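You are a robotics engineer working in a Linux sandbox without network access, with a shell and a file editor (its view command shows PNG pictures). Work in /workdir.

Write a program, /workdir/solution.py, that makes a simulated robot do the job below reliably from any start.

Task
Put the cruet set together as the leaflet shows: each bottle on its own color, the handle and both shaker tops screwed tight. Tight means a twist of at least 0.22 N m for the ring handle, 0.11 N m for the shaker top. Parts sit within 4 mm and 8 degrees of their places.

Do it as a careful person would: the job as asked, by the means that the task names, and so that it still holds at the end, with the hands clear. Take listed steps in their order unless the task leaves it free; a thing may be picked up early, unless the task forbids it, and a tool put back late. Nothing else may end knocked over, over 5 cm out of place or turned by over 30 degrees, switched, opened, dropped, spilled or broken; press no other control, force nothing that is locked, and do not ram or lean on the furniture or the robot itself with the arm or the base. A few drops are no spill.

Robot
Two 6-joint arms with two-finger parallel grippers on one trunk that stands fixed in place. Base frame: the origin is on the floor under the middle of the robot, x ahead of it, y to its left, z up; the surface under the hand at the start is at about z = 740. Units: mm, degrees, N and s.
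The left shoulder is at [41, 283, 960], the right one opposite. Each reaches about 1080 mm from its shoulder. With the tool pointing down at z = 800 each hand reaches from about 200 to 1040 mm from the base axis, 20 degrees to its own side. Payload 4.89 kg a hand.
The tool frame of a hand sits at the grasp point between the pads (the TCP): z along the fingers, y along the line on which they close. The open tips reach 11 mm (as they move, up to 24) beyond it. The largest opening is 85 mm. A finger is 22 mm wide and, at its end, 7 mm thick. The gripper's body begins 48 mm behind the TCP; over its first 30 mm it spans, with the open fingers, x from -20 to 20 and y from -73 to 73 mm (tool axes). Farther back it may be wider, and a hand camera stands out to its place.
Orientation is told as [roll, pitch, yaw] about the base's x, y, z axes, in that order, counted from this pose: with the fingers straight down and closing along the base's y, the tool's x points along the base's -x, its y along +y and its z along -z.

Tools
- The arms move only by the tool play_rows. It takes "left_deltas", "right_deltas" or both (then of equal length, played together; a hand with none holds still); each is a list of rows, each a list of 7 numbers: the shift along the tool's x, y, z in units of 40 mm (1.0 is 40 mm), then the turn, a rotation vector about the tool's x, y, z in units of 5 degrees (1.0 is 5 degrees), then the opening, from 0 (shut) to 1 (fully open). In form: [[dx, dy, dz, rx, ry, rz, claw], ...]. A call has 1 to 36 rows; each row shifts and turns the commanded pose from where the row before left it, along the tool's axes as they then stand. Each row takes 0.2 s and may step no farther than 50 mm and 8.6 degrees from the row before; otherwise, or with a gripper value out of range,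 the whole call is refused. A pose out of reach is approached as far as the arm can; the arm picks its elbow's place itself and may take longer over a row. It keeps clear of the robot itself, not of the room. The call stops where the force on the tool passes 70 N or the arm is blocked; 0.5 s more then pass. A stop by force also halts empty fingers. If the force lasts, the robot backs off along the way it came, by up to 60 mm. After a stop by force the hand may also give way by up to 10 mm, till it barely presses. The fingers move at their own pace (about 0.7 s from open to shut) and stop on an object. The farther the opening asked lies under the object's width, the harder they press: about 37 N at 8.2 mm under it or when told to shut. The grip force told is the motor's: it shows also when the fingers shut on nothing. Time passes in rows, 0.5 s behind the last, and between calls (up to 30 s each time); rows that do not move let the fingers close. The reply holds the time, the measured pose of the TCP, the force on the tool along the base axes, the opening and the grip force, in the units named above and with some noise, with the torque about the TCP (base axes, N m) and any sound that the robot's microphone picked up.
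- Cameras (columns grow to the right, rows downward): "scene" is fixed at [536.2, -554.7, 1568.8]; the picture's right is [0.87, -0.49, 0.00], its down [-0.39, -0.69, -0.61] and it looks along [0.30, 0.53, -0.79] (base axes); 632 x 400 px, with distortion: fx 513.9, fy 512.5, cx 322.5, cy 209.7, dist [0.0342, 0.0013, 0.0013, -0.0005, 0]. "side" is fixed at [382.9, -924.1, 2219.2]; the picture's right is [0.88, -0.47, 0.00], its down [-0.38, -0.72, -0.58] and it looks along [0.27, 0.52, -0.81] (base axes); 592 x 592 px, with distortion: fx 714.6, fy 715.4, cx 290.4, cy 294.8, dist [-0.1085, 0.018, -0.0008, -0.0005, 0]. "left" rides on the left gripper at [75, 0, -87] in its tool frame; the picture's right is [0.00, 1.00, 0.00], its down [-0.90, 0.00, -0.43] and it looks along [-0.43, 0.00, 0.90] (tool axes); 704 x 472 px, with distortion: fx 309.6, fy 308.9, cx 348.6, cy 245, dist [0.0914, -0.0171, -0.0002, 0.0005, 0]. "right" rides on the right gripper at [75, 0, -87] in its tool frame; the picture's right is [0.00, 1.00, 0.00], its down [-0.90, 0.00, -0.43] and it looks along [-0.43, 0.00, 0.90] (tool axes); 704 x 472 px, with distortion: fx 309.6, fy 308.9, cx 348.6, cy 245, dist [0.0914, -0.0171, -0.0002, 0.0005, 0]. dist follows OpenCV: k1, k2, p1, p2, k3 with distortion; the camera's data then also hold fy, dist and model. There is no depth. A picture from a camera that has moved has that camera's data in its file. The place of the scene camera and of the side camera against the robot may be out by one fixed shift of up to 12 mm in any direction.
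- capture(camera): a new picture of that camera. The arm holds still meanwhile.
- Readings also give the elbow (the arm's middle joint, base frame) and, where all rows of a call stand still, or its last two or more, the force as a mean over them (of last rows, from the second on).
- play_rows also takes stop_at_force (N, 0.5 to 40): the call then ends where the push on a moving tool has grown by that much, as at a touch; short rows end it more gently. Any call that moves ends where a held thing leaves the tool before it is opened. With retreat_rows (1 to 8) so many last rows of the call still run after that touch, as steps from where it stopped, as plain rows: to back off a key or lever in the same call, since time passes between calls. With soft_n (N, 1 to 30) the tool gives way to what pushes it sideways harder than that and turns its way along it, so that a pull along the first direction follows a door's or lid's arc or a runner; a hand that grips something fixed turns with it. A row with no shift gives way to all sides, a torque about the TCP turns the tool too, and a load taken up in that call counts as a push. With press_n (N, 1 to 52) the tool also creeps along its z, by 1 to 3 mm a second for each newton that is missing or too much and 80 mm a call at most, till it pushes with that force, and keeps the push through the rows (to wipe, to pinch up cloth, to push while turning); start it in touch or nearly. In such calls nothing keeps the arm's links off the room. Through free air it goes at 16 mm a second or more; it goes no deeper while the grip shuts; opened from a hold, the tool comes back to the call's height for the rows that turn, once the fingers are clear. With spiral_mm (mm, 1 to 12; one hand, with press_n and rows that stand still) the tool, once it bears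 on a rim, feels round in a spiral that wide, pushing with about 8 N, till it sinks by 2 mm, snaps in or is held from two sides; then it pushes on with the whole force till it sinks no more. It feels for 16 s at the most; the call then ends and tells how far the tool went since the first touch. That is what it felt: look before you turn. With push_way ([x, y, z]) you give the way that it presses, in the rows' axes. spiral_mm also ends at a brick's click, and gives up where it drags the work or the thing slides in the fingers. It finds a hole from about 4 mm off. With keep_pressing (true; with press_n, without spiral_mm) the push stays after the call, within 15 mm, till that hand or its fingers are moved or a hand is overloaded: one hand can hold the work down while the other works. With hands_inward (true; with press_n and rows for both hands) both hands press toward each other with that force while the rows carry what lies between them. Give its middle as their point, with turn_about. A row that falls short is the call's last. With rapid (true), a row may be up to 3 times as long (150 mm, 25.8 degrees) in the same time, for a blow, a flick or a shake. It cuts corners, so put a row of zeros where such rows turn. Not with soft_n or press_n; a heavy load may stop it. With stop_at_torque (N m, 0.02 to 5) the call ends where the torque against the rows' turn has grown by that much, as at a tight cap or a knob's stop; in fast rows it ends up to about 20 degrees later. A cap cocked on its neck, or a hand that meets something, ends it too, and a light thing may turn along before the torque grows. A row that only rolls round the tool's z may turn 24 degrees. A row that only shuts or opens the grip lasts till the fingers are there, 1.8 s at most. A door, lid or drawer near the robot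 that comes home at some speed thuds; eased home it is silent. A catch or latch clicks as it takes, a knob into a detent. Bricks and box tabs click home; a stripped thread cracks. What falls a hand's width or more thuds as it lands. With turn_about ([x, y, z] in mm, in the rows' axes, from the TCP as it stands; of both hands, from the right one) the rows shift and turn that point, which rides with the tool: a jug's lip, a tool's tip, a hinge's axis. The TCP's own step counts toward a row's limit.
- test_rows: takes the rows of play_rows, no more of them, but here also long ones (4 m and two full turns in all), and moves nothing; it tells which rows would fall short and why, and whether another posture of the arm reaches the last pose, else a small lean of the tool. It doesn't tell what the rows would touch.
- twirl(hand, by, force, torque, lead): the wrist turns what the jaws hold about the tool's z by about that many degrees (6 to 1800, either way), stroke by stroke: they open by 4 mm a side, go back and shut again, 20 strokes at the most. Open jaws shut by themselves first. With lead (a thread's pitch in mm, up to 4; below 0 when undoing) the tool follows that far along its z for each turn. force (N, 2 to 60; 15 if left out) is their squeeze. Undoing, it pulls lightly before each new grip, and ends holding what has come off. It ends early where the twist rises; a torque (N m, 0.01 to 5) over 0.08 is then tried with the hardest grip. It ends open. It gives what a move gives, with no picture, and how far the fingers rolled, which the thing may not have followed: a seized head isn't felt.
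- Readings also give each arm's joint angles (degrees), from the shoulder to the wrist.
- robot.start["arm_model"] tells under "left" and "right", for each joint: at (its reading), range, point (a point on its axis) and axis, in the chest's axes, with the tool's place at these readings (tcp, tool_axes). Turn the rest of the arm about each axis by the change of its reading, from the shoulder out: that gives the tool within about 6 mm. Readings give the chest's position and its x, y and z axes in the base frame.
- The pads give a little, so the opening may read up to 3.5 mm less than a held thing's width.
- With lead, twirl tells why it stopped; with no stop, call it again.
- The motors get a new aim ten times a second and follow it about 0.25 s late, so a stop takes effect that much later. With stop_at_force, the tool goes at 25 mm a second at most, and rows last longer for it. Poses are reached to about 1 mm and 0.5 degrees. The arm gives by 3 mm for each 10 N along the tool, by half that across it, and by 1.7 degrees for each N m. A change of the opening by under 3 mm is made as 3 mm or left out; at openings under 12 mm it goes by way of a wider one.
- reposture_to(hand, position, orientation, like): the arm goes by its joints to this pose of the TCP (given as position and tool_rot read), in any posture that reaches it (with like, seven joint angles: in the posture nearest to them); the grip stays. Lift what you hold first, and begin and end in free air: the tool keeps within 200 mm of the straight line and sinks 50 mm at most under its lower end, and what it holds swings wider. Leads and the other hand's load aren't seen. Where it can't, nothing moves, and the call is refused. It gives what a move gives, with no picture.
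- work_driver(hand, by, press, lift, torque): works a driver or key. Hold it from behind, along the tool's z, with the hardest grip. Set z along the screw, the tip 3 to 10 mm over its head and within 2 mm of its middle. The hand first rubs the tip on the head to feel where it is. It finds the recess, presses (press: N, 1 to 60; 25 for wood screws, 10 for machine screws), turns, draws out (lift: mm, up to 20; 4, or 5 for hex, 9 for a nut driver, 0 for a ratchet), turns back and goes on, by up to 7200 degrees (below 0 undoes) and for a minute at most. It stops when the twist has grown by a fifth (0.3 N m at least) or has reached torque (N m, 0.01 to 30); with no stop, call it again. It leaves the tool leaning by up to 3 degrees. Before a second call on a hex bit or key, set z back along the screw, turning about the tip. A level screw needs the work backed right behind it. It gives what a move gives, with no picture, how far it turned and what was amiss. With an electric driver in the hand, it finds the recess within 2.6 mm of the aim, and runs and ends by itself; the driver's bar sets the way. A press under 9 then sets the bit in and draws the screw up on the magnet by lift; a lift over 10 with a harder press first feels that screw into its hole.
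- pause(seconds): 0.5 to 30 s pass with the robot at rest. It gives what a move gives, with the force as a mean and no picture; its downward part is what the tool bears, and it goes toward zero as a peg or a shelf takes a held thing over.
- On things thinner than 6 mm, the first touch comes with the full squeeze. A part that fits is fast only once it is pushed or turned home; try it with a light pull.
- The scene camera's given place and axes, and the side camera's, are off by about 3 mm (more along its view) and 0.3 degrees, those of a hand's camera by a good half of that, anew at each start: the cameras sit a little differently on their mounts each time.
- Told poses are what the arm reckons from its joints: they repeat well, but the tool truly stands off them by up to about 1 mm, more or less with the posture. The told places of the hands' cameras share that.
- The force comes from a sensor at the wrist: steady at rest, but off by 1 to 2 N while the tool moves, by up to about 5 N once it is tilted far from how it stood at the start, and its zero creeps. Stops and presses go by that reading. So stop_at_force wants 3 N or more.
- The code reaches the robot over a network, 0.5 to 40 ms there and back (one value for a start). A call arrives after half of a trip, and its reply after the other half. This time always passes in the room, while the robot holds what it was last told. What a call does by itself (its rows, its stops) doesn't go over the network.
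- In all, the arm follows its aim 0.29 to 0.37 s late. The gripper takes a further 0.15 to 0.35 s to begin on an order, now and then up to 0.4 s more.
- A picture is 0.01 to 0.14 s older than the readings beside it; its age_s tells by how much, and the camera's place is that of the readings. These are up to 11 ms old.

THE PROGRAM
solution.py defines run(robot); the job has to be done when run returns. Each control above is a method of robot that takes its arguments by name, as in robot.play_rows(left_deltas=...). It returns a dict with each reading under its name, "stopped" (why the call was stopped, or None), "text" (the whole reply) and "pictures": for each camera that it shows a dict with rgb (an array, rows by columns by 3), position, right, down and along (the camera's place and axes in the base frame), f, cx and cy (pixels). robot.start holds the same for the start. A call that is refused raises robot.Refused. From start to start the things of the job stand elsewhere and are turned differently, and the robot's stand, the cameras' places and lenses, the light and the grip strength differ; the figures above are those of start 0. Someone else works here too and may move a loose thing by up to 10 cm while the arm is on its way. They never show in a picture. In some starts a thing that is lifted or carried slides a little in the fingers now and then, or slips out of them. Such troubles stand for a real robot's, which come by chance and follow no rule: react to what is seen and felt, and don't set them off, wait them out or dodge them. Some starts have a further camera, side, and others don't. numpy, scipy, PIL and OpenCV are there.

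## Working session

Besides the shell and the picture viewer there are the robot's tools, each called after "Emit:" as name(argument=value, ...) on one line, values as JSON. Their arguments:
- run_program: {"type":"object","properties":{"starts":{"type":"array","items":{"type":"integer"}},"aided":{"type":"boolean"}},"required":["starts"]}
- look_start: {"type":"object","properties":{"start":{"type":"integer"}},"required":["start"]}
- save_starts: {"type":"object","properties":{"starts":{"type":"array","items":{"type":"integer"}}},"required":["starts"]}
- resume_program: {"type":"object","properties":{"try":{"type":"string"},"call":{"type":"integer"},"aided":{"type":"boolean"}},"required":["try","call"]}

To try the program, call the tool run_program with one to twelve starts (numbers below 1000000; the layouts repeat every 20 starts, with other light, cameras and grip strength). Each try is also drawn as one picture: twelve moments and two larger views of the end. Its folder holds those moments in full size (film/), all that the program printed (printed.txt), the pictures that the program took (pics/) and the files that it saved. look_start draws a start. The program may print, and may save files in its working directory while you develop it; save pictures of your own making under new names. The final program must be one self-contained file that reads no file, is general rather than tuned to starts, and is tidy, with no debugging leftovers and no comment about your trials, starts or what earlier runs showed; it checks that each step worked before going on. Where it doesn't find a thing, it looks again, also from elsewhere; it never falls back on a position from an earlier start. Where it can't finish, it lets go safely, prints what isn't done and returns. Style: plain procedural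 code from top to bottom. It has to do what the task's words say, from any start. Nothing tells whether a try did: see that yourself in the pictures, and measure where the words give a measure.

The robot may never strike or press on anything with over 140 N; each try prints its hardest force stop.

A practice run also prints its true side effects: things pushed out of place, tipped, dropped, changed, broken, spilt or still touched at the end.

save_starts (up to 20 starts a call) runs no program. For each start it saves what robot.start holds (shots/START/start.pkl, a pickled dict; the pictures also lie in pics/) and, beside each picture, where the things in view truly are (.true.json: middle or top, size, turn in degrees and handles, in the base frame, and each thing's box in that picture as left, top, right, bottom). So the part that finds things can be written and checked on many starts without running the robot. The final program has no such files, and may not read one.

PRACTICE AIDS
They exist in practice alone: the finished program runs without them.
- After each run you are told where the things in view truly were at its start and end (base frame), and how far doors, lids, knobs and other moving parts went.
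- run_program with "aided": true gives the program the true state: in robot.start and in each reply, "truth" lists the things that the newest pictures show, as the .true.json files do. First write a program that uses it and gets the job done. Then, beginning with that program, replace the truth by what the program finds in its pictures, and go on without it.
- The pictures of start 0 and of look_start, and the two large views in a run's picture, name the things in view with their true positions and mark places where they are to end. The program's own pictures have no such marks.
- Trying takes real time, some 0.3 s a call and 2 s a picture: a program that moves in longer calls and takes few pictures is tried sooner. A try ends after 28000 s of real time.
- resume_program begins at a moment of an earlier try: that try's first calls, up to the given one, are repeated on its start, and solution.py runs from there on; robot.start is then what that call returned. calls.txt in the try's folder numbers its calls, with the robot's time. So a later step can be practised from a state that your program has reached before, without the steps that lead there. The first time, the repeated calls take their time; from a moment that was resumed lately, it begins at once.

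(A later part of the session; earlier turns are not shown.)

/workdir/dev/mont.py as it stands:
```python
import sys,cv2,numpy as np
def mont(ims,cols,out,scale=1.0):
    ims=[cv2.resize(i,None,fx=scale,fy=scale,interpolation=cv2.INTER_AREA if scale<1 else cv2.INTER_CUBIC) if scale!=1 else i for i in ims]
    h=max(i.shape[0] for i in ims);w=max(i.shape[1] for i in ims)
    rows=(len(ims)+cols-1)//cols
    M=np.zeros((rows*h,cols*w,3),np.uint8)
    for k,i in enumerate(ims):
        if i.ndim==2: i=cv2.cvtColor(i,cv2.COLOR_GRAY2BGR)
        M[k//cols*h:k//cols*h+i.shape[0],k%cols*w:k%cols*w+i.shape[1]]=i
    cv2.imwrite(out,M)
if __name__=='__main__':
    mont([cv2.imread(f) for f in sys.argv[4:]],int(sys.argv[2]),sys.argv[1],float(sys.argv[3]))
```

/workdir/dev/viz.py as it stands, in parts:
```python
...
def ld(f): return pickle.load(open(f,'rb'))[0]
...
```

```bash
cd /workdir; cut -c1-420 runs/004_start0/printed.txt | grep -v '^right_\|elbow'
```

```text
[{'name': 'cruet stand base', 'centre': [868.0, 26.0, 782.0], 'size': [140.0, 140.0, 84.0], 'yaw': 155.0, 'tilt': 0, 'foot_top_z': [740.0, 824.0]}, {'name': 'bottle frame', 'centre': [779.0, 239.0, 750.0], 'size': [128.0, 128.0, 21.0], 'yaw': -106.0, 'tilt': 0, 'foot_top_z': [740.0, 761.0]}]
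right move err [-0.3 -0.3  0.2] 0.14 F [0.7, 0.1, 0.1] w 85.2 [-24.6, -14.0, 0.0, 123.4, 109.5, 89.9, -24.6] 1.7
left move err [-0.2 -0.2 -0.4] 0.2 F [-0.4, 0.1, 0.2] w 85.2 [7.6, 28.0, 0.0, 83.5, 111.3, 90.0, 7.5] 3.5
zero [699.8, 200.0, 949.2] [0.0, 0.0, 0.0] 4.4
zero [699.8, 200.0, 949.3] [0.0, 0.0, 0.0] 5.2
zero [699.8, 200.0, 949.3] [0.0, 0.0, 0.0] 6.1
zero [699.8, 200.0, 949.3] [0.0, 0.0, 0.0] 6.9
zero [699.8, 200.0, 949.3] [0.0, 0.0, 0.0] 7.8
0.4 [699.8, 200.0, 949.3] [0.0, 0.0, 0.0] 8.6
0.4 [698.8, 200.5, 949.3] [0.0, 0.0, 0.0] 9.5
0.4 [698.8, 200.5, 949.4] [0.0, 0.0, 0.0] 10.3
0.4 [698.2, 199.7, 949.4] [0.0, 0.0, 0.0] 11.2
0.4 [697.6, 200.1, 949.2] [0.0, 0.0, 0.0] 12.0
0.4 [697.6, 200.1, 949.3] [0.0, 0.0, 0.0] 12.8
0.4 [697.6, 200.1, 949.3] [0.0, 0.0, 0.0] 13.7
0.4 [696.8, 200.5, 949.1] [0.0, 0.0, 0.0] 14.5
20 [676.1, 200.3, 949.4] [0.0, 0.0, 0.0] 15.4
20 [696.3, 199.9, 949.6] [0.0, 0.1, 0.0] 16.2
20 [677.1, 200.4, 949.7] [0.0, 0.0, 0.0] 17.1
20 [696.9, 200.1, 949.5] [0.0, 0.1, 0.0] 17.9
20 [677.2, 200.5, 949.8] [0.0, 0.0, 0.0] 18.8
20 [696.9, 200.0, 949.7] [0.0, 0.1, 0.0] 19.6
20 [676.7, 200.1, 949.6] [0.0, 0.0, 0.0] 20.5
20 [696.7, 200.3, 949.3] [0.0, 0.1, 0.0] 21.3
20 still [677.0, 200.0, 949.7] [0.0, 0.0, 0.0] 22.8
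20 still [696.4, 200.4, 949.4] [0.0, 0.0, 0.0] 24.2
20 still [677.1, 200.5, 949.2] [0.0, 0.0, 0.0] 25.7
20 still [696.8, 200.3, 949.6] [0.0, 0.0, 0.0] 27.1
20 still [677.0, 200.3, 949.8] [0.0, 0.0, 0.0] 28.6
20 still [696.8, 200.2, 949.0] [0.0, 0.0, 0.0] 30.0
pause [696.8, 200.2, 949.0] [0.0, 0.0, 0.0] 31.0
pause [696.8, 200.2, 949.0] [0.0, 0.0, 0.0] 32.0
pause [696.8, 200.2, 949.0] [0.0, 0.0, 0.0] 33.0
left move err [-0.2 -0.3  0.5] 0.3 F [-0.1, 0.1, 0.1] w 38.8 [17.5, 69.5, 0.0, 18.5, 87.8, 90.2, -7.4] 35.1
left move err [-0.2 -0.2 -0.3] 0.51 F [-0.2, 0.4, 0.4] w 38.8 [17.3, 69.8, 0.0, 27.4, 97.5, 89.6, -7.5] 36.1
clock: 37.6
left_position: [867.9, 26.0, 815.6]
left_tool_rot: [-0.3, -0.3, -24.9]
left_ft_force: [0.3, 0.9, 0.2]
left_mean force: [-0.1, 0.68, 0.33]
left_torque: [-0.04, -0.2, -0.03]
left_gripper_width: 10.0
left_finger_force: 36.6
left_joint angles: [17.3, 69.8, 0.0, 27.5, 97.5, 89.6, -7.6]
left move err [ 0.7 -0.2 -0.3] 0.17 F [-0.1, 0.7, -12.7] w 10.0 [17.4, 69.4, 0.0, 19.3, 88.6, 90.1, -7.5] 39.2
clock: 40.8
left_position: [868.9, 25.8, 875.9]
left_tool_rot: [0.1, 0.1, -24.9]
left_ft_force: [-0.4, 0.5, -12.7]
left_mean force: [-0.3, 0.59, -12.72]
left_torque: [-0.07, -0.04, -0.02]
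left_gripper_width: 10.0
left_finger_force: 37.3
left_joint angles: [17.4, 69.4, 0.0, 19.3, 88.7, 90.1, -7.5]
left move err [-0.4  0.6 -0.3] 0.5 F [-0.4, 0.3, -12.5] w 10.0 [17.4, 73.7, 0.0, 1.2, 75.3, 90.0, -8.0] 42.6
left move err [ 0.8 -0.9  2.1] 0.6 F [0.3, 0.1, -12.5] w 10.0 [25.0, 28.0, 0.0, 84.5, 112.0, 89.8, 25.0] 45.4
STOP stopped in row 6 (left hand): the force on the tool changed by as much as was asked; the commanded pose now lies on the row's line, as far along as the tool got
left move err [ 1.   0.  10.9] 0.36 F [-0.2, 0.6, -10.6] w 10.0 [25.1, 36.4, 0.0, 92.2, 128.7, 90.3, 25.1] 51.6
clock: 51.6
left_position: [601.0, 20.0, 815.9]
left_tool_rot: [0.2, -0.3, 0.0]
left_ft_force: [-0.2, 0.6, -10.6]
left_torque: [-0.08, -0.06, 0.03]
left_gripper_width: 10.0
left_finger_force: 36.7
left_joint angles: [25.1, 36.4, 0.0, 92.2, 128.7, 90.3, 25.1]
left move err [ 0.5  0.2 -0.6] 0.14 F [0.0, 0.5, 0.1] w 42.8 [24.9, 30.2, 0.0, 88.1, 118.2, 89.9, 24.9] 54.5
{'name': 'cruet stand base', 'centre': [601.0, 20.0, 782.0], 'size': [140.0, 140.0, 84.0], 'yaw': 180.0, 'tilt': 0, 'foot_top_z': [740.0, 824.0]}
left move err [-0.3  0.1  0.4] 0.15 F [-1.0, 1.1, 1.5] w 42.8 [20.7, 47.9, 0.0, 60.7, 85.1, 81.5, 19.0] 56.0
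{'stopped': None, 'text': 'left hand would fall short: row 1 (row 1: joint 3 at its end (1 is at the shoulder); short by 446.0 mm and 0.0 degrees; no clear posture reaches the last pose from here)', 'left hand would fall short': 'row 1 (row 1: joint 3 at its end (1 is at the shoulder); short by 446.0 mm and 0.0 degrees; no clear posture reaches the last pose from here)', 'truth': [{'name': 'cruet stand base', 'centre
```

```bash
cd /workdir; cat > dev/lib1.py <<'E'
import numpy as np, cv2, pickle, time
from scipy.spatial.transform import Rotation as Rot
np.set_printoptions(suppress=True,precision=2,linewidth=200)
R0=np.diag([-1.,1,-1])
def ori(r,p,y): return Rot.from_euler('xyz',[r,p,y],degrees=True).as_matrix()@R0
def rpy(R): return Rot.from_matrix(R@R0).as_euler('xyz',degrees=True)
def rotv(v): return Rot.from_rotvec(v,degrees=True).as_matrix()
def RZ(a): return rotv([0,0,a])
def RY(a): return rotv([0,a,0])
def RX(a): return rotv([a,0,0])
S={}
def init(robot):
    S['robot']=robot; S['r']=robot.start; S['grip']={h:(0. if robot.start[h+'_finger_force']>5 else min(1,robot.start[h+'_gripper_width']/85)) for h in('left','right')}; S['cmd']={h:pose(h) for h in('left','right')}
def pose(h):
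    r=S['r']; return np.array(r[h+'_position']),ori(*r[h+'_tool_rot'])
def rows_to(p,R,p1,R1,g,step=40,astep=8):
    dv=Rot.from_matrix(R.T@R1).as_rotvec(degrees=True)
    n=max(1,int(np.ceil(max(np.linalg.norm(p1-p)/step,np.linalg.norm(dv)/astep))))
    out=[]
    for i in range(n):
        Ri=R@rotv(dv*i/n)
        out.append([float(x) for x in [*(Ri.T@(p1-p)/n/40),*(dv/n/5),g]])
    return out
def rep(h,tag):
    r=S['r']; known=('stopped','text','clock','truth','pictures')
    ex={k:v for k,v in r.items() if k not in known and not k.startswith(('left','right','chest'))}
    print(tag,h[0],r[h+'_position'],r[h+'_tool_rot'],'F',r[h+'_ft_force'],'T',r[h+'_torque'],'w',r[h+'_gripper_width'],'gf',r[h+'_finger_force'],'q6',r[h+'_joint angles'][6],'t',r['clock'],ex or '',r['stopped'] or '')
def play(h,rows,**kw):
    for i in range(0,len(rows),36):
        S['r']=S['robot'].play_rows(**{h+'_deltas':rows[i:i+36]},**kw)
        p,R=S['cmd'][h]
        for w in rows[i:i+36]:
            p=p+R@np.array(w[:3])*40; R=R@rotv(np.array(w[3:6])*5)
        S['cmd'][h]=(p,R)
        if S['r']['stopped'] or 'press_n' in kw or 'soft_n' in kw:
            S['cmd'][h]=pose(h)
        if S['r']['stopped']: break
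    return S['r']
def move(h,p1,R1=None,g=None,step=40,astep=8,quiet=False,**kw):
    p,R=S['cmd'][h]
    if R1 is None: R1=R
    if g is not None: S['grip'][h]=g/85
    r=play(h,rows_to(p,R,np.array(p1,float),R1,S['grip'][h],step,astep),**kw)
    if not quiet or r['stopped']: rep(h,'move')
    return r
def rel(h,d,**kw): return move(h,S['cmd'][h][0]+d,**kw)
def grip(h,w):
    S['grip'][h]=w/85; play(h,[[0,0,0,0,0,0,w/85]]); rep(h,'grip')
def still(h,n=3,**kw):
    play(h,[[0,0,0,0,0,0,S['grip'][h]]]*n,**kw); rep(h,'still')
def shot(cam,name):
    r=S['robot'].capture(camera=cam)
    pic=r['pictures'][cam]
    pickle.dump((pic,{k:v for k,v in S['r'].items() if k!='pictures'},r.get('truth')),open(f'{name}.pkl','wb'))
    return pic
def tr(name,cam='side',show=True):
    r=S['robot'].capture(camera=cam)
    o=[t for t in r['truth'] if name in t['name']]
    if show:
        for t in o: print('   TRUE',t['name'],t['centre'],t['yaw'],t['tilt'],{k:v for k,v in t.items() if k not in('name','centre','yaw','tilt','size')})
    return o
E
cat > dev/explore4.py <<'E'
def run(robot):
    init(robot)
    L='left'
    move('right',[450,-450,1000],ori(0,0,0),quiet=True)
    R=ori(0,0,-25)
    move(L,[868,26,880],R,g=38,quiet=True)
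    move(L,[868,26,816],R,quiet=True); grip(L,0)
    move(L,[868,26,876],R,step=15,quiet=True)
    move(L,[600,20,876],ori(0,0,0),step=25,quiet=True)
    move(L,[600,20,816],step=15); grip(L,40)
    move(L,[600,20,900],quiet=True); tr('base')
    R=ori(0,0,-16)
    move(L,[779,239,900],R,g=45,quiet=True)
    move(L,[779,239,769.5],R,step=20); grip(L,0)
    move(L,[779,239,870],R,step=20); still(L); shot(L,'held_frame')
    move(L,[600,20,870],ori(0,0,0),step=25); shot(L,'held_frame2')
    move(L,[600,20,858],ori(0,0,0),step=25); shot(L,'held_frame3')
    move(L,[600,20,810],step=4,stop_at_force=6)
    still(L,press_n=10); tr('frame')
    grip(L,45); tr('frame'); shot(L,'frame_on')
    move(L,[600,20,900]); shot(L,'frame_on2')
    move(L,[500,400,1000],quiet=True)
    # handle: axis yaw 17 from socket to ring
    H='right'
    a=np.array([np.cos(np.radians(17)),np.sin(np.radians(17)),0])
    c=np.array([1026,-2,749.])+(-a*np.cos(np.radians(7))+[0,0,.12])*31
    R=ori(0,-45,17); z=R[:,2]
    move(H,[800,-100,950],R,g=45,quiet=True)
    p=c-z*20+[0,0,0]
    move(H,p-z*60,R); shot(H,'h0')
    move(H,p+[0,0,3]+a*3,R,step=10,stop_at_force=6); grip(H,0); shot(H,'h1')
    rel(H,[-30,-10,130],step=15); still(H); shot(H,'h2'); tr('ring')
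E
cat dev/lib1.py dev/explore4.py > solution.py
```

```text
(no output)
```

Emit:
run_program(starts=[0], aided=true)

```text
start 0: the program ran to its end; ended at 52 s after 39 calls; force stops 0; side effects: cr handle is still touched; picture: runs/005_start0/film.png
truly, at the start (base frame, mm): cruet stand base middle [868.0, 26.0, 782.0], turned 155.0 degrees; bottle frame middle [779.0, 239.0, 750.0], turned -106.0 degrees; oil cruet middle [801.0, -121.0, 790.0], turned -145.0 degrees; cruet stopper middle [863.0, 486.0, 760.0], turned 53.0 degrees; vinegar cruet middle [927.0, -230.0, 790.0], turned 51.0 degrees; cruet stopper middle [693.0, 439.0, 760.0], turned 51.0 degrees; salt shaker middle [689.0, -225.0, 779.0], turned 149.0 degrees; pepper shaker middle [803.0, -344.0, 779.0], turned 147.0 degrees; ring handle middle [1026.0, -2.0, 749.0], turned 107.0 degrees; shaker top middle [874.0, -124.0, 751.0], turned 136.0 degrees; shaker top middle [733.0, 38.0, 751.0], turned 60.0 degrees
truly, at the end (base frame, mm): cruet stand base middle [600.0, 20.0, 782.0], turned 180.0 degrees; bottle frame middle [600.0, 20.0, 801.0], turned -90.0 degrees; oil cruet middle [801.0, -121.0, 790.0], turned -145.0 degrees; cruet stopper middle [863.0, 486.0, 760.0], turned 53.0 degrees; vinegar cruet middle [927.0, -230.0, 790.0], turned 51.0 degrees; cruet stopper middle [693.0, 439.0, 760.0], turned 51.0 degrees; salt shaker middle [689.0, -225.0, 779.0], turned 149.0 degrees; pepper shaker middle [803.0, -344.0, 779.0], turned 147.0 degrees; ring handle middle [996.0, -12.0, 878.0], turned 107.0 degrees; shaker top middle [733.0, 38.0, 751.0], turned 60.0 degrees; leaflet middle [1214.0, 3.0, 873.0], turned -80.0 degrees; stopper holder middle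 [870.0, 400.0, 751.0], turned -90.0 degrees
] w 39.6 gf 0.0 q6 25.1 t 14.2  
   TRUE cruet stand base [600.0, 20.0, 782.0] 180.0 0 {'foot_top_z': [740.0, 824.0]}
move l [779.0, 239.0, 769.4] [-0.1, 0.2, -16.1] F [-0.4, 0.4, 0.2] T [-0.06, -0.04, -0.01] w 44.9 gf 0.0 q6 -12.4 t 19.8  
grip l [778.9, 239.0, 769.4] [-0.1, 0.2, -16.2] F [-0.5, 0.8, 0.8] T [0.06, 0.03, 0.0] w 24.8 gf 36.9 q6 -12.5 t 21.2  
move l [778.7, 239.1, 870.4] [-0.1, 0.2, -16.1] F [0.0, 0.5, -1.5] T [-0.07, 0.0, -0.01] w 24.8 gf 36.4 q6 -12.4 t 23.1  
still l [778.9, 239.1, 870.2] [-0.1, 0.2, -16.1] F [-0.1, 0.8, -1.6] T [-0.11, 0.0, -0.01] w 24.8 gf 36.5 q6 -12.4 t 24.3  
move l [599.1, 20.0, 870.8] [-0.2, -0.1, -0.2] F [0.1, 0.6, -1.6] T [-0.09, 0.02, -0.01] w 24.8 gf 36.9 q6 24.7 t 27.4  
move l [599.5, 20.5, 858.3] [-0.2, -0.1, -0.3] F [-0.2, 0.7, -1.1] T [-0.09, -0.03, -0.02] w 24.8 gf 36.8 q6 24.7 t 28.3  
move l [600.4, 20.4, 819.4] [-0.2, -0.1, -0.3] F [-0.5, 0.3, 1.0] T [-0.04, -0.06, 0.0] w 24.8 gf 36.7 q6 24.7 t 31.2 {'stopped in row 12 (left hand)': "the force on the tool changed by as much as was asked; the commanded pose now lies on the row's line, as far along as the tool got"} stopped in row 12 (left hand): the force on the tool changed by as much as was asked; the commanded pose now lies on the row's line, as far along as the tool got
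still l [600.4, 20.3, 819.4] [-0.2, -0.1, -0.3] F [-2.8, 0.9, 9.4] T [0.04, 0.0, 0.0] w 24.8 gf 36.7 q6 24.7 t 32.5  
   TRUE bottle frame [600.0, 20.0, 801.0] -90.0 0 {'foot_top_z': [790.0, 811.0]}
grip l [600.5, 20.3, 819.4] [-0.2, -0.1, -0.3] F [-0.1, 0.4, 0.5] T [-0.06, -0.01, 0.0] w 44.9 gf 0.1 q6 24.7 t 34.6  
   TRUE bottle frame [600.0, 20.0, 801.0] -90.0 0 {'foot_top_z': [790.0, 811.0]}
move l [599.4, 19.3, 896.2] [-0.2, -0.1, -0.3] F [-0.3, 0.6, -0.3] T [-0.08, -0.03, -0.02] w 44.9 gf 0.0 q6 24.8 t 35.9  
move r [941.9, -28.0, 809.1] [0.0, -44.8, 16.7] F [0.0, 0.6, 1.5] T [-0.09, 0.1, 0.07] w 45.2 gf 0.1 q6 -0.7 t 43.9  
move r [985.8, -15.0, 769.3] [0.0, -44.9, 16.7] F [-0.4, 0.6, 2.0] T [-0.12, 0.09, 0.06] w 45.2 gf 0.1 q6 -0.6 t 47.0  
grip r [985.8, -15.1, 769.5] [0.0, -44.9, 16.7] F [0.1, 0.7, 1.8] T [-0.13, 0.13, 0.06] w 24.0 gf 37.3 q6 -0.6 t 48.4  
move r [955.7, -24.8, 899.1] [0.0, -44.8, 16.7] F [0.3, 0.6, 0.7] T [-0.1, 0.13, 0.06] w 24.0 gf 36.7 q6 -0.7 t 50.9  
still r [955.8, -24.7, 899.2] [0.0, -44.8, 16.7] F [0.1, 0.8, 0.8] T [-0.12, 0.14, 0.03] w 24.0 gf 36.6 q6 -0.7 t 52.1  
   TRUE ring handle [996.0, -12.0, 878.0] 107.0 97 {'foot_top_z': [861.0, 896.0]}
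```

```bash
cd /workdir; cat runs/005_start0/printed.txt | head -20; tail -3 runs/005_start0/calls.txt; cd dev; python - <<'E'
from viz import *
D='../runs/005_start0/'
mont([ld(D+n+'.pkl')['rgb'][...,::-1] for n in ['held_frame2','frame_on','frame_on2','h0','h1','h2']],3,'m1.png',.9)
E
```

```text
grip l [867.6, 26.5, 816.4] [0.1, 0.0, -24.8] F [-1.7, -1.4, 0.4] T [-0.13, -0.04, -0.03] w 10.0 gf 37.0 q6 -7.4 t 7.2  
move l [600.1, 20.0, 816.2] [0.1, -0.1, 0.0] F [0.4, -0.1, -9.8] T [-0.06, 0.02, 0.0] w 10.0 gf 37.0 q6 25.1 t 13.0  
grip l [600.1, 20.0, 816.3] [0.1, -0.1, 0.0] F [-0.2, 0.4, 0.1] T [-0.05, -0.01, -0.02] w 39.6 gf 0.0 q6 25.1 t 14.2  
   TRUE cruet stand base [600.0, 20.0, 782.0] 180.0 0 {'foot_top_z': [740.0, 824.0]}
move l [779.0, 239.0, 769.4] [-0.1, 0.2, -16.1] F [-0.4, 0.4, 0.2] T [-0.06, -0.04, -0.01] w 44.9 gf 0.0 q6 -12.4 t 19.8  
grip l [778.9, 239.0, 769.4] [-0.1, 0.2, -16.2] F [-0.5, 0.8, 0.8] T [0.06, 0.03, 0.0] w 24.8 gf 36.9 q6 -12.5 t 21.2  
move l [778.7, 239.1, 870.4] [-0.1, 0.2, -16.1] F [0.0, 0.5, -1.5] T [-0.07, 0.0, -0.01] w 24.8 gf 36.4 q6 -12.4 t 23.1  
still l [778.9, 239.1, 870.2] [-0.1, 0.2, -16.1] F [-0.1, 0.8, -1.6] T [-0.11, 0.0, -0.01] w 24.8 gf 36.5 q6 -12.4 t 24.3  
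move l [599.1, 20.0, 870.8] [-0.2, -0.1, -0.2] F [0.1, 0.6, -1.6] T [-0.09, 0.02, -0.01] w 24.8 gf 36.9 q6 24.7 t 27.4  
move l [599.5, 20.5, 858.3] [-0.2, -0.1, -0.3] F [-0.2, 0.7, -1.1] T [-0.09, -0.03, -0.02] w 24.8 gf 36.8 q6 24.7 t 28.3  
move l [600.4, 20.4, 819.4] [-0.2, -0.1, -0.3] F [-0.5, 0.3, 1.0] T [-0.04, -0.06, 0.0] w 24.8 gf 36.7 q6 24.7 t 31.2 {'stopped in row 12 (left hand)': "the force on the tool changed by as much as was asked; the commanded pose now lies on the row's line, as far along as the tool got"} stopped in row 12 (left hand): the force on the tool changed by as much as was asked; the commanded pose now lies on the row's line, as far along as the tool got
still l [600.4, 20.3, 819.4] [-0.2, -0.1, -0.3] F [-2.8, 0.9, 9.4] T [0.04, 0.0, 0.0] w 24.8 gf 36.7 q6 24.7 t 32.5  
   TRUE bottle frame [600.0, 20.0, 801.0] -90.0 0 {'foot_top_z': [790.0, 811.0]}
grip l [600.5, 20.3, 819.4] [-0.2, -0.1, -0.3] F [-0.1, 0.4, 0.5] T [-0.06, -0.01, 0.0] w 44.9 gf 0.1 q6 24.7 t 34.6  
   TRUE bottle frame [600.0, 20.0, 801.0] -90.0 0 {'foot_top_z': [790.0, 811.0]}
move l [599.4, 19.3, 896.2] [-0.2, -0.1, -0.3] F [-0.3, 0.6, -0.3] T [-0.08, -0.03, -0.02] w 44.9 gf 0.0 q6 24.8 t 35.9  
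move r [941.9, -28.0, 809.1] [0.0, -44.8, 16.7] F [0.0, 0.6, 1.5] T [-0.09, 0.1, 0.07] w 45.2 gf 0.1 q6 -0.7 t 43.9  
move r [985.8, -15.0, 769.3] [0.0, -44.9, 16.7] F [-0.4, 0.6, 2.0] T [-0.12, 0.09, 0.06] w 45.2 gf 0.1 q6 -0.6 t 47.0  
grip r [985.8, -15.1, 769.5] [0.0, -44.9, 16.7] F [0.1, 0.7, 1.8] T [-0.13, 0.13, 0.06] w 24.0 gf 37.3 q6 -0.6 t 48.4  
move r [955.7, -24.8, 899.1] [0.0, -44.8, 16.7] F [0.3, 0.6, 0.7] T [-0.1, 0.13, 0.06] w 24.0 gf 36.7 q6 -0.7 t 50.9  
37 52.1 s play_rows
38 52.2 s capture
39 52.2 s capture
```

View /workdir/dev/m1.png

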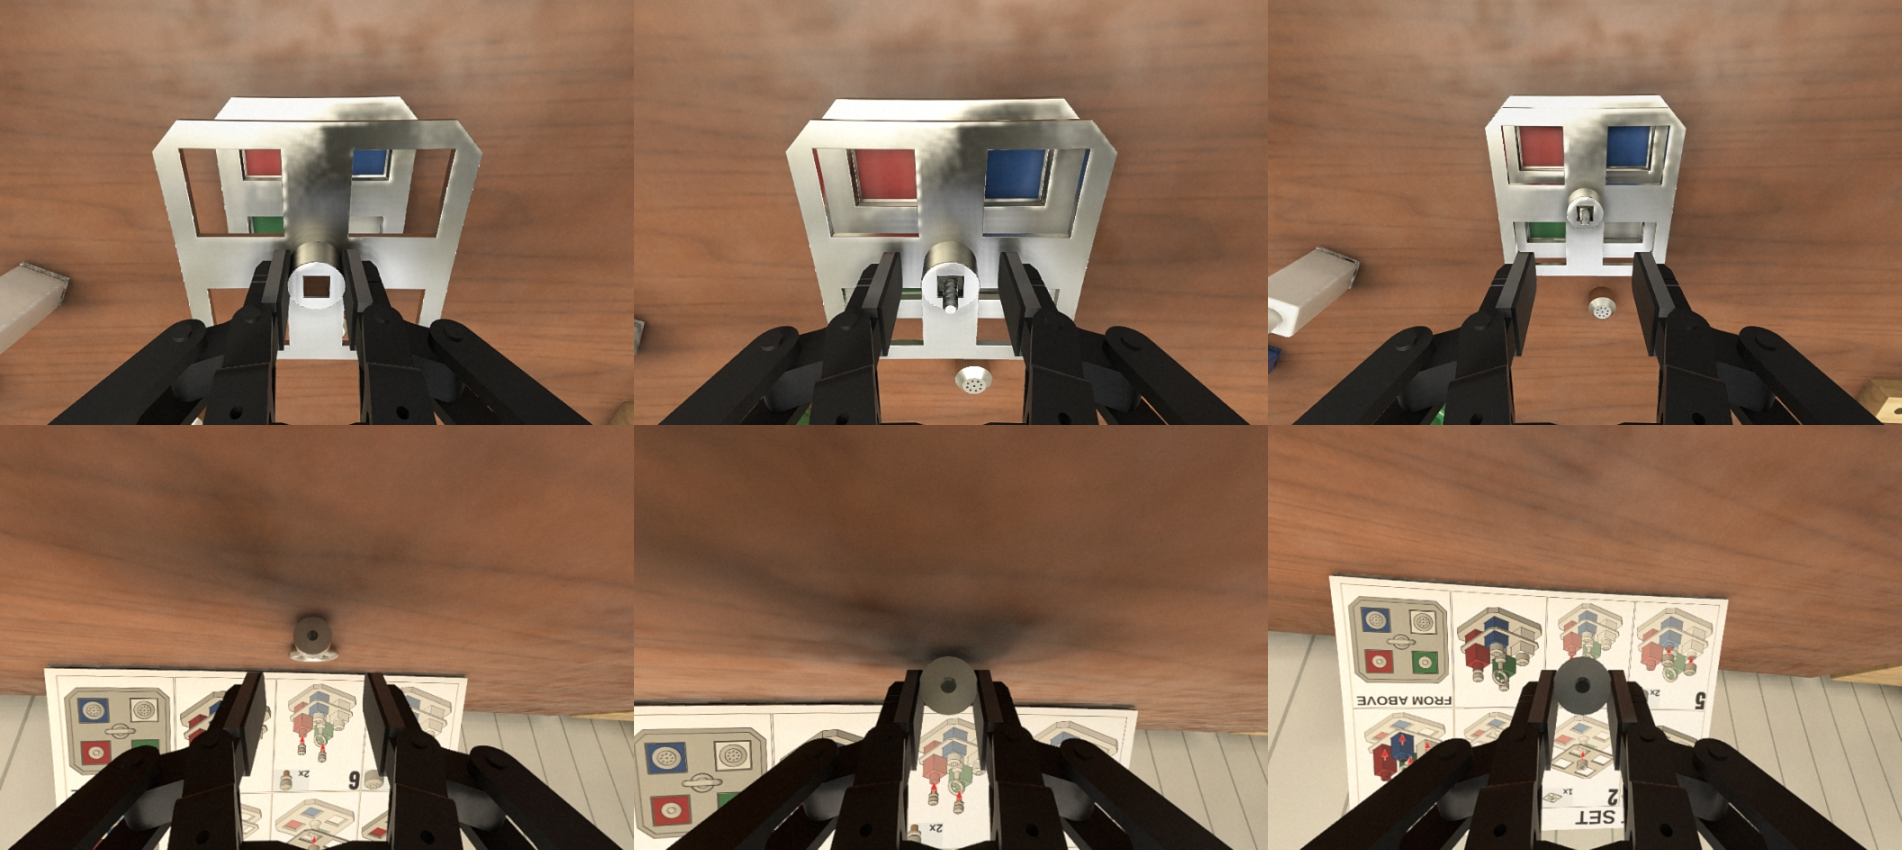

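```bash
cd /workdir; cat > dev/explore5.py <<'E'
def run(robot):
    init(robot); H='right'
    R=ori(0,-45,-90)
    move(H,[760,-200,930],ori(0,-45,-30),quiet=True)
    move(H,[540,-330,900],R,quiet=True)
    move(H,[540,-330,790],R,quiet=True)
    move(H,[540,-330,765],R,step=10,stop_at_force=4); grip(H,45)
    rel(H,[0,20,100],quiet=True)
    t=tr('ring')[0]
    yaw=t['yaw']-90
    a=RZ(yaw)@[1,0,0]; ax=a*np.cos(np.radians(7))-[0,0,np.sin(np.radians(7))]
    c=np.array(t['centre'])-ax*32
    R=ori(0,48.5,yaw); z=R[:,2]
    move(H,[540,-330,900],ori(0,0,yaw),quiet=True); shot(H,'lying')
    p=c-z*22.3
    move(H,p-z*60,R); shot(H,'h0')
    move(H,p,R,step=10,stop_at_force=5); grip(H,0); shot(H,'h1')
    rel(H,[0,0,70],step=20)
    R2=ori(0,-48.5,yaw)
    p2=np.array([540,-330,750.])-R2[:,2]*22.3
    move(H,p2+[0,0,70],R2); tr('ring'); shot(H,'h2')
    move(H,p2+[0,0,10],quiet=True)
    move(H,p2-[0,0,3],step=4,stop_at_force=4); tr('ring'); grip(H,50); tr('ring')
    rel(H,-R2[:,2]*60,step=20); shot(H,'h3')
    rel(H,[0,0,100],quiet=True)
    t=tr('ring')[0]
    R=ori(0,0,t['yaw']); c=np.array(t['centre'])
    move(H,[c[0],c[1],880],R,g=30); shot(H,'h4')
    move(H,[c[0],c[1],740+62+5],R,step=15); shot(H,'h5'); grip(H,0); tr('ring'); shot(H,'h6')
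    rel(H,[0,0,100]); shot(H,'h7')
    move(H,[600,20,740+67+95],ori(0,0,0),step=25); shot(H,'h8'); tr('ring')
    move(H,[600,20,740+67+70],step=3,stop_at_force=5); shot(H,'h9'); tr('ring')
    still(H,press_n=8,spiral_mm=4); tr('ring')
E
cat dev/lib1.py dev/explore5.py > solution.py
```

```text
(no output)
```

Emit:
resume_program(try="005_start0", call=37, aided=true)

```text
start 0: the program ran to its end; ended at 101 s after 44 calls; force stops 0; side effects: cr handle is still touched; picture: runs/006_start0/film.png
truly, at the start (base frame, mm): cruet stand base middle [868.0, 26.0, 782.0], turned 155.0 degrees; bottle frame middle [779.0, 239.0, 750.0], turned -106.0 degrees; oil cruet middle [801.0, -121.0, 790.0], turned -145.0 degrees; cruet stopper middle [863.0, 486.0, 760.0], turned 53.0 degrees; vinegar cruet middle [927.0, -230.0, 790.0], turned 51.0 degrees; cruet stopper middle [693.0, 439.0, 760.0], turned 51.0 degrees; salt shaker middle [689.0, -225.0, 779.0], turned 149.0 degrees; pepper shaker middle [803.0, -344.0, 779.0], turned 147.0 degrees; ring handle middle [1026.0, -2.0, 749.0], turned 107.0 degrees; shaker top middle [874.0, -124.0, 751.0], turned 136.0 degrees; shaker top middle [733.0, 38.0, 751.0], turned 60.0 degrees
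truly, at the end (base frame, mm): cruet stand base middle [600.0, 20.0, 782.0], turned 180.0 degrees; bottle frame middle [600.0, 20.0, 801.0], turned -90.0 degrees; oil cruet middle [801.0, -121.0, 790.0], turned -145.0 degrees; cruet stopper middle [863.0, 486.0, 760.0], turned 53.0 degrees; vinegar cruet middle [927.0, -230.0, 790.0], turned 51.0 degrees; cruet stopper middle [693.0, 439.0, 760.0], turned 51.0 degrees; salt shaker middle [689.0, -225.0, 779.0], turned 149.0 degrees; pepper shaker middle [803.0, -344.0, 779.0], turned 147.0 degrees; ring handle middle [600.0, 20.0, 857.0], turned 0.0 degrees; shaker top middle [874.0, -124.0, 751.0], turned 136.0 degrees; shaker top middle [733.0, 38.0, 751.0], turned 60.0 degrees; stopper holder middle [870.0, 400.0, 751.0], turned -90.0 degrees
pose now lies on the row's line, as far along as the tool got"} stopped in row 4 (right hand): the force on the tool changed by as much as was asked; the commanded pose now lies on the row's line, as far along as the tool got
   TRUE ring handle [540.0, -329.0, 782.0] -1.0 0 {'foot_top_z': [740.0, 824.0]}
grip r [540.2, -313.4, 765.6] [-0.1, -48.2, -90.1] F [2.6, 1.5, -0.3] T [-0.18, 0.13, -0.26] w 50.0 gf 0.0 q6 114.8 t 79.5  
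   TRUE ring handle [540.0, -329.0, 782.0] -1.0 0 {'foot_top_z': [740.0, 824.0]}
move r [540.4, -268.2, 804.9] [0.0, -48.2, -90.1] F [2.3, 1.0, -0.6] T [-0.17, 0.1, -0.22] w 50.0 gf 0.1 q6 120.6 t 80.9  
   TRUE ring handle [540.0, -329.0, 782.0] -1.0 0 {'foot_top_z': [740.0, 824.0]}
move r [540.4, -328.1, 880.0] [0.1, 0.0, -0.9] F [0.0, 0.1, 0.1] T [-0.02, 0.02, 0.01] w 29.9 gf 0.1 q6 -4.2 t 85.5  
move r [540.6, -328.3, 806.7] [0.0, 0.0, -1.1] F [0.4, -0.1, 0.3] T [0.03, 0.05, 0.0] w 29.9 gf 0.0 q6 -4.0 t 87.2  
grip r [540.8, -328.4, 808.6] [0.0, 0.0, -1.1] F [-1.0, -1.0, 5.1] T [0.03, 0.02, 0.01] w 8.0 gf 36.7 q6 -4.0 t 88.6  
   TRUE ring handle [540.0, -328.0, 782.0] -1.0 0 {'foot_top_z': [740.0, 824.0]}
move r [540.2, -328.5, 906.6] [0.0, 0.1, -1.1] F [0.2, -0.2, -0.5] T [0.02, 0.03, 0.0] w 8.0 gf 37.4 q6 -4.0 t 89.9  
move r [599.4, 21.0, 902.4] [0.0, -0.1, 0.3] F [0.0, -0.8, -0.6] T [0.1, 0.0, 0.01] w 8.0 gf 36.8 q6 27.9 t 93.6  
   TRUE ring handle [598.0, 22.0, 875.0] 0.0 0 {'foot_top_z': [833.0, 917.0]}
move r [600.1, 20.2, 892.6] [0.0, -0.1, 0.3] F [0.3, 0.4, 1.4] T [-0.04, -0.01, 0.01] w 8.0 gf 36.7 q6 27.8 t 95.4 {'stopped in row 6 (right hand)': "the force on the tool changed by as much as was asked; the commanded pose now lies on the row's line, as far along as the tool got"} stopped in row 6 (right hand): the force on the tool changed by as much as was asked; the commanded pose now lies on the row's line, as far along as the tool got
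   TRUE ring handle [598.0, 21.0, 866.0] 0.0 0 {'foot_top_z': [824.0, 908.0]}
still r [602.0, 19.1, 883.6] [0.1, 0.2, 0.3] F [0.1, -0.5, 1.3] T [0.08, 0.0, 0.01] w 8.0 gf 36.4 q6 27.6 t 101.3 {'the right tool went since the first touch': [1.9, -1.0, -9.0], 'stopped in row 3 (right hand)': 'it sank and bears again, or is held from two sides; the commanded pose is now the measured one'} stopped in row 3 (right hand): it sank and bears again, or is held from two sides; the commanded pose is now the measured one
   TRUE ring handle [600.0, 20.0, 857.0] 0.0 0 {'foot_top_z': [815.0, 899.0]}
```

```bash
cd /workdir; ls runs; cut -c1-200 runs/006*/printed.txt | head -20; tail -3 runs/006*/calls.txt; cd dev; python - <<'E'
from viz import *
import glob
D=glob.glob('../runs/006*')[0]+'/'
mont([ld(D+n+'.pkl')['rgb'][...,::-1] for n in ['lying','h1','h3','h4','h6','h8']],3,'m1.png',.9)
E
```

```text
002_start0
003_start0
004_start0
005_start0
006_start0
move r [542.2, -332.1, 769.0] [0.6, -45.3, -90.1] F [3.5, 0.9, 0.9] T [-0.03, 0.2, -0.28] w 24.0 gf 36.6 q6 109.5 t 59.4 {'stopped in row 3 (right hand)': "the force on the tool changed by as much as 
grip r [542.1, -332.1, 769.0] [0.6, -45.3, -90.2] F [2.7, 0.9, 0.3] T [-0.07, 0.16, -0.24] w 45.2 gf 0.1 q6 109.5 t 60.9  
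   TRUE ring handle [543.0, -374.0, 749.0] 0.0 97 {'foot_top_z': [731.0, 766.0]}
move r [543.2, -403.9, 807.6] [0.1, 48.8, -90.2] F [-1.5, 0.2, -1.0] T [0.08, -0.09, -0.12] w 45.2 gf 0.0 q6 44.4 t 66.1  
move r [543.0, -359.1, 767.0] [-0.2, 48.8, -90.4] F [-1.8, 0.0, -0.7] T [0.09, -0.13, -0.15] w 45.2 gf 0.1 q6 49.4 t 69.2  
grip r [542.3, -358.7, 766.9] [-0.1, 48.8, -90.0] F [-1.3, -0.1, -0.6] T [0.1, -0.1, -0.13] w 24.0 gf 37.3 q6 49.1 t 70.6  
move r [543.1, -358.8, 837.1] [-0.1, 48.8, -90.0] F [-1.5, 0.5, -2.0] T [0.1, -0.09, -0.14] w 24.0 gf 36.4 q6 49.1 t 72.1  
move r [540.2, -313.7, 835.0] [-0.1, -48.3, -90.1] F [2.9, 1.1, -1.0] T [-0.14, 0.16, -0.29] w 24.0 gf 36.2 q6 114.8 t 75.3  
   TRUE ring handle [540.0, -329.0, 852.0] -1.0 1 {'foot_top_z': [809.0, 894.0]}
move r [540.2, -313.4, 765.6] [-0.1, -48.2, -90.1] F [2.4, 1.2, 0.0] T [-0.14, 0.16, -0.28] w 24.0 gf 37.2 q6 114.8 t 78.0 {'stopped in row 4 (right hand)': "the force on the tool changed by as much a
   TRUE ring handle [540.0, -329.0, 782.0] -1.0 0 {'foot_top_z': [740.0, 824.0]}
grip r [540.2, -313.4, 765.6] [-0.1, -48.2, -90.1] F [2.6, 1.5, -0.3] T [-0.18, 0.13, -0.26] w 50.0 gf 0.0 q6 114.8 t 79.5  
   TRUE ring handle [540.0, -329.0, 782.0] -1.0 0 {'foot_top_z': [740.0, 824.0]}
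move r [540.4, -268.2, 804.9] [0.0, -48.2, -90.1] F [2.3, 1.0, -0.6] T [-0.17, 0.1, -0.22] w 50.0 gf 0.1 q6 120.6 t 80.9  
   TRUE ring handle [540.0, -329.0, 782.0] -1.0 0 {'foot_top_z': [740.0, 824.0]}
move r [540.4, -328.1, 880.0] [0.1, 0.0, -0.9] F [0.0, 0.1, 0.1] T [-0.02, 0.02, 0.01] w 29.9 gf 0.1 q6 -4.2 t 85.5  
move r [540.6, -328.3, 806.7] [0.0, 0.0, -1.1] F [0.4, -0.1, 0.3] T [0.03, 0.05, 0.0] w 29.9 gf 0.0 q6 -4.0 t 87.2  
grip r [540.8, -328.4, 808.6] [0.0, 0.0, -1.1] F [-1.0, -1.0, 5.1] T [0.03, 0.02, 0.01] w 8.0 gf 36.7 q6 -4.0 t 88.6  
   TRUE ring handle [540.0, -328.0, 782.0] -1.0 0 {'foot_top_z': [740.0, 824.0]}
move r [540.2, -328.5, 906.6] [0.0, 0.1, -1.1] F [0.2, -0.2, -0.5] T [0.02, 0.03, 0.0] w 8.0 gf 37.4 q6 -4.0 t 89.9  
79 95.4 s capture
80 101.3 s play_rows
81 101.3 s capture
```

View /workdir/dev/m1.png

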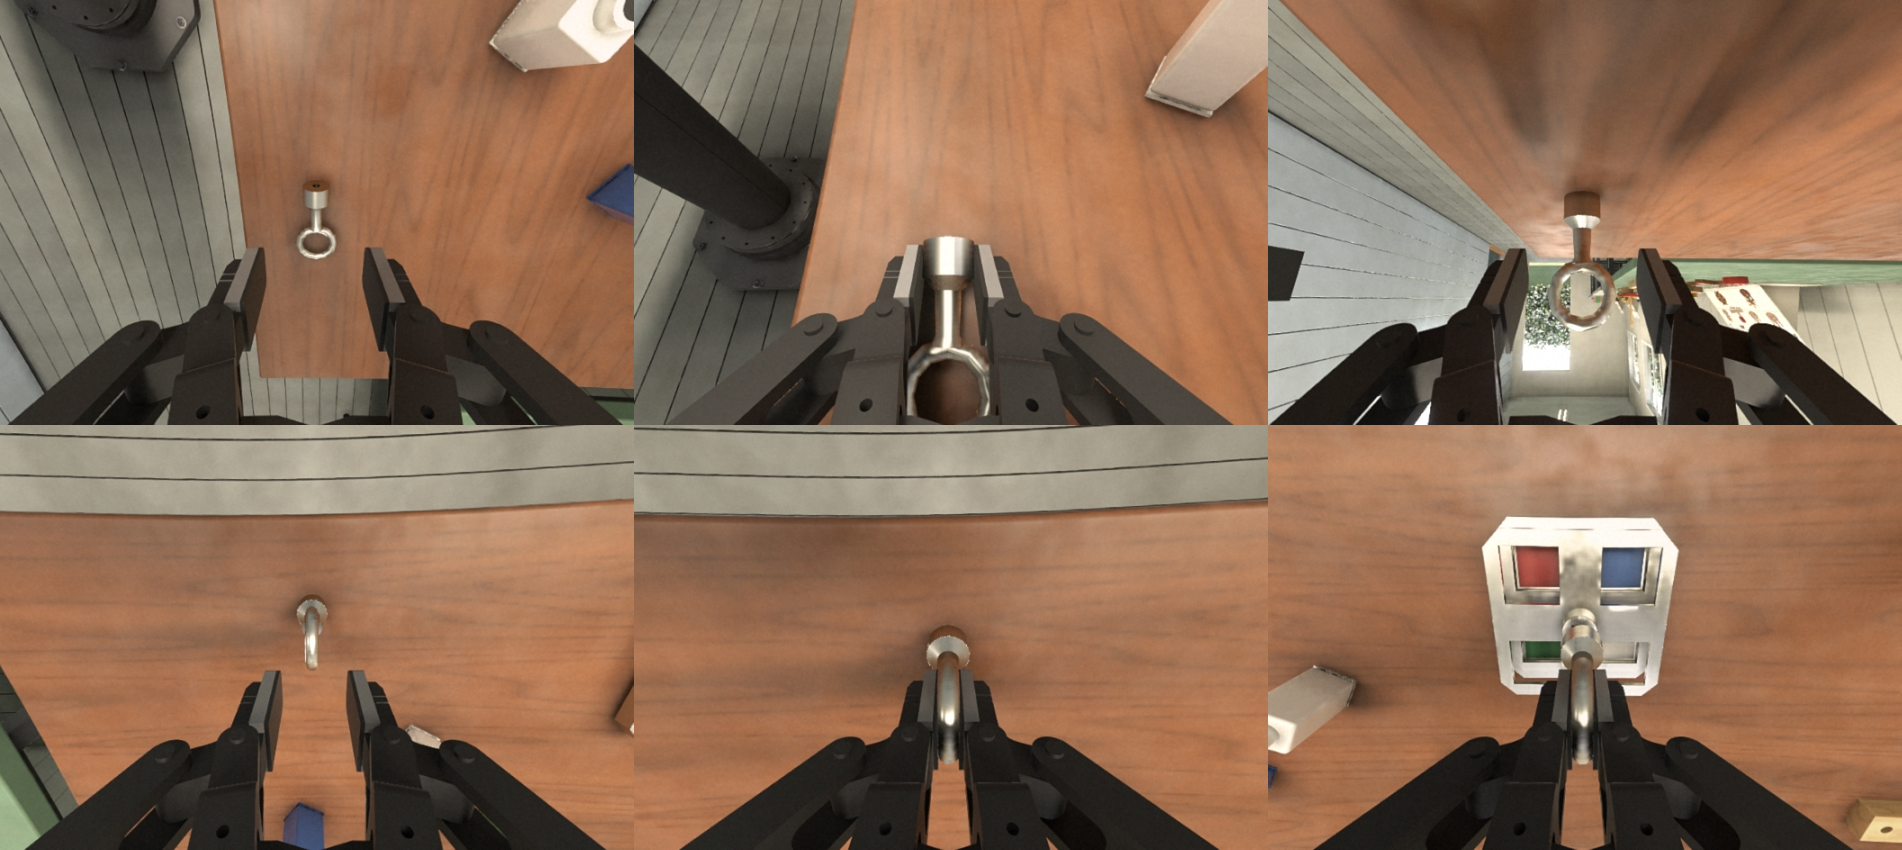

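```bash
cd /workdir; sed -i "s/ex or '',r\['stopped'\] or '')/{k:v for k,v in ex.items() if not k.startswith('stopped')} or '',(r['stopped'] or '')[:90])/" dev/lib1.py; cat > dev/explore6.py <<'E'
def roll(h,ang,step=20,**kw):
    n=int(np.ceil(abs(ang)/step))
    play(h,[[0,0,0,0,0,ang/n/5,S['grip'][h]]]*n,**kw); rep(h,'roll')
def run(robot):
    init(robot); H='right'
    grip(H,30); tr('ring')
    rel(H,[0,0,60]); shot(H,'onpin')
    move(H,[600,20,950],ori(0,0,0),g=60); shot(H,'onpin2')
    t=tr('ring')[0]
    move(H,[600,20,950],ori(0,0,t['yaw']+90))
    move(H,[600,20,950],ori(0,0,t['yaw']+180))
    move(H,[600,20,t['foot_top_z'][0]+74],g=20)
    for k in range(8):
        grip(H,0)
        roll(H,180,stop_at_torque=.15,press_n=4); st=S['r']['stopped']; tr('ring'); tr('base')
        if st: break
        grip(H,60); roll(H,-180)
        grip(H,20)
    still(H)
    for k in range(4):
        roll(H,3,step=1); still(H); 
    tr('ring'); tr('base')
E
cat dev/lib1.py dev/explore6.py > solution.py
```

```text
(no output)
```

Emit:
resume_program(try="006_start0", call=80, aided=true)

```text
start 0: the program ran to its end; ended at 200 s after 77 calls; force stops 0; side effects: none; picture: runs/007_start0/film.png
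truly, at the start (base frame, mm): cruet stand base middle [868.0, 26.0, 782.0], turned 155.0 degrees; bottle frame middle [779.0, 239.0, 750.0], turned -106.0 degrees; oil cruet middle [801.0, -121.0, 790.0], turned -145.0 degrees; cruet stopper middle [863.0, 486.0, 760.0], turned 53.0 degrees; vinegar cruet middle [927.0, -230.0, 790.0], turned 51.0 degrees; cruet stopper middle [693.0, 439.0, 760.0], turned 51.0 degrees; salt shaker middle [689.0, -225.0, 779.0], turned 149.0 degrees; pepper shaker middle [803.0, -344.0, 779.0], turned 147.0 degrees; ring handle middle [1026.0, -2.0, 749.0], turned 107.0 degrees; shaker top middle [874.0, -124.0, 751.0], turned 136.0 degrees; shaker top middle [733.0, 38.0, 751.0], turned 60.0 degrees
truly, at the end (base frame, mm): cruet stand base middle [600.0, 20.0, 782.0], turned 180.0 degrees; bottle frame middle [600.0, 20.0, 800.0], turned -90.0 degrees; oil cruet middle [801.0, -121.0, 790.0], turned -145.0 degrees; cruet stopper middle [863.0, 486.0, 760.0], turned 53.0 degrees; vinegar cruet middle [927.0, -230.0, 790.0], turned 51.0 degrees; cruet stopper middle [693.0, 439.0, 760.0], turned 51.0 degrees; salt shaker middle [689.0, -225.0, 779.0], turned 149.0 degrees; pepper shaker middle [803.0, -344.0, 779.0], turned 147.0 degrees; ring handle middle [600.0, 20.0, 853.0], turned 0.0 degrees; shaker top middle [874.0, -124.0, 751.0], turned 136.0 degrees; shaker top middle [733.0, 38.0, 751.0], turned 60.0 degrees; stopper holder middle [870.0, 400.0, 751.0], turned -90.0 degrees
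ot_top_z': [811.0, 895.0]}
   TRUE cruet stand base [600.0, 20.0, 782.0] 180.0 0 {'foot_top_z': [740.0, 824.0]}
grip r [600.0, 19.1, 880.4] [0.0, -0.1, 0.1] F [-0.1, -0.2, -0.4] T [0.02, -0.02, 0.0] w 60.4 gf 0.1 q6 27.9 t 175.3  
roll r [600.0, 20.4, 878.3] [0.2, -0.1, -179.8] F [0.0, -0.4, 0.0] T [0.06, -0.01, 0.01] w 60.4 gf 0.0 q6 -152.0 t 177.8  
grip r [600.0, 20.4, 878.3] [0.2, -0.1, -179.8] F [0.3, -0.2, 0.2] T [0.03, 0.04, 0.01] w 20.4 gf 0.2 q6 -152.0 t 179.0  
grip r [600.3, 19.2, 880.4] [0.3, 0.1, -179.9] F [-0.3, -3.3, 4.5] T [-0.03, -0.02, -0.01] w 8.0 gf 36.6 q6 -152.0 t 180.3  
roll r [599.9, 19.1, 879.9] [0.1, -0.1, 0.2] F [-2.5, -3.5, 2.8] T [0.02, -0.02, 0.14] w 8.0 gf 36.9 q6 27.8 t 182.7  
   TRUE ring handle [600.0, 20.0, 853.0] 0.0 0 {'foot_top_z': [811.0, 895.0]}
   TRUE cruet stand base [600.0, 20.0, 782.0] 180.0 0 {'foot_top_z': [740.0, 824.0]}
grip r [599.9, 19.1, 879.9] [0.1, -0.1, 0.2] F [0.0, -0.2, -0.1] T [0.04, 0.01, 0.0] w 60.4 gf 0.0 q6 27.8 t 184.6  
roll r [600.5, 19.9, 878.5] [0.0, 0.1, -179.8] F [0.0, -0.2, 0.3] T [0.03, 0.0, 0.01] w 60.4 gf 0.1 q6 -152.1 t 187.1  
grip r [600.5, 20.0, 878.5] [-0.1, 0.1, -179.8] F [0.0, -0.3, 0.3] T [0.05, 0.0, 0.0] w 20.4 gf 0.1 q6 -152.1 t 188.7  
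still r [600.5, 20.0, 878.5] [-0.1, 0.1, -179.8] F [0.0, -0.1, 0.3] T [0.01, 0.01, 0.01] w 20.4 gf 0.1 q6 -152.1 t 190.0  
roll r [600.5, 20.0, 878.5] [-0.1, 0.1, 177.0] F [0.0, -0.5, 0.4] T [0.07, 0.0, 0.0] w 20.4 gf 0.1 q6 -148.9 t 191.2  
still r [600.5, 20.0, 878.5] [-0.1, 0.1, 177.0] F [-0.5, -0.4, 0.3] T [0.05, -0.07, 0.0] w 20.4 gf 0.1 q6 -149.0 t 192.5  
roll r [600.5, 20.0, 878.5] [-0.1, 0.1, 174.0] F [0.3, -0.5, 0.2] T [0.08, 0.03, 0.01] w 20.4 gf 0.2 q6 -146.0 t 193.7  
still r [600.5, 20.0, 878.5] [-0.1, 0.1, 174.1] F [0.5, -0.4, 0.3] T [0.05, 0.06, 0.01] w 20.4 gf 0.0 q6 -146.0 t 195.0  
roll r [600.5, 20.0, 878.5] [-0.1, 0.1, 171.1] F [-0.1, -0.2, 0.3] T [0.04, -0.02, 0.01] w 20.4 gf 0.0 q6 -143.0 t 196.2  
still r [600.5, 20.0, 878.5] [-0.1, 0.1, 171.1] F [-0.1, -0.4, 0.3] T [0.06, -0.02, 0.0] w 20.4 gf 0.1 q6 -143.0 t 197.5  
roll r [600.5, 19.9, 878.5] [-0.1, 0.0, 167.9] F [-0.2, -0.5, 0.0] T [0.09, -0.03, 0.0] w 20.4 gf 0.1 q6 -139.9 t 198.7  
still r [600.5, 19.9, 878.5] [-0.1, 0.0, 168.0] F [0.1, -0.3, 0.0] T [0.05, 0.01, 0.0] w 20.4 gf 0.1 q6 -139.9 t 200.0  
   TRUE ring handle [600.0, 20.0, 853.0] 0.0 0 {'foot_top_z': [811.0, 895.0]}
   TRUE cruet stand base [600.0, 20.0, 782.0] 180.0 0 {'foot_top_z': [740.0, 824.0]}
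```

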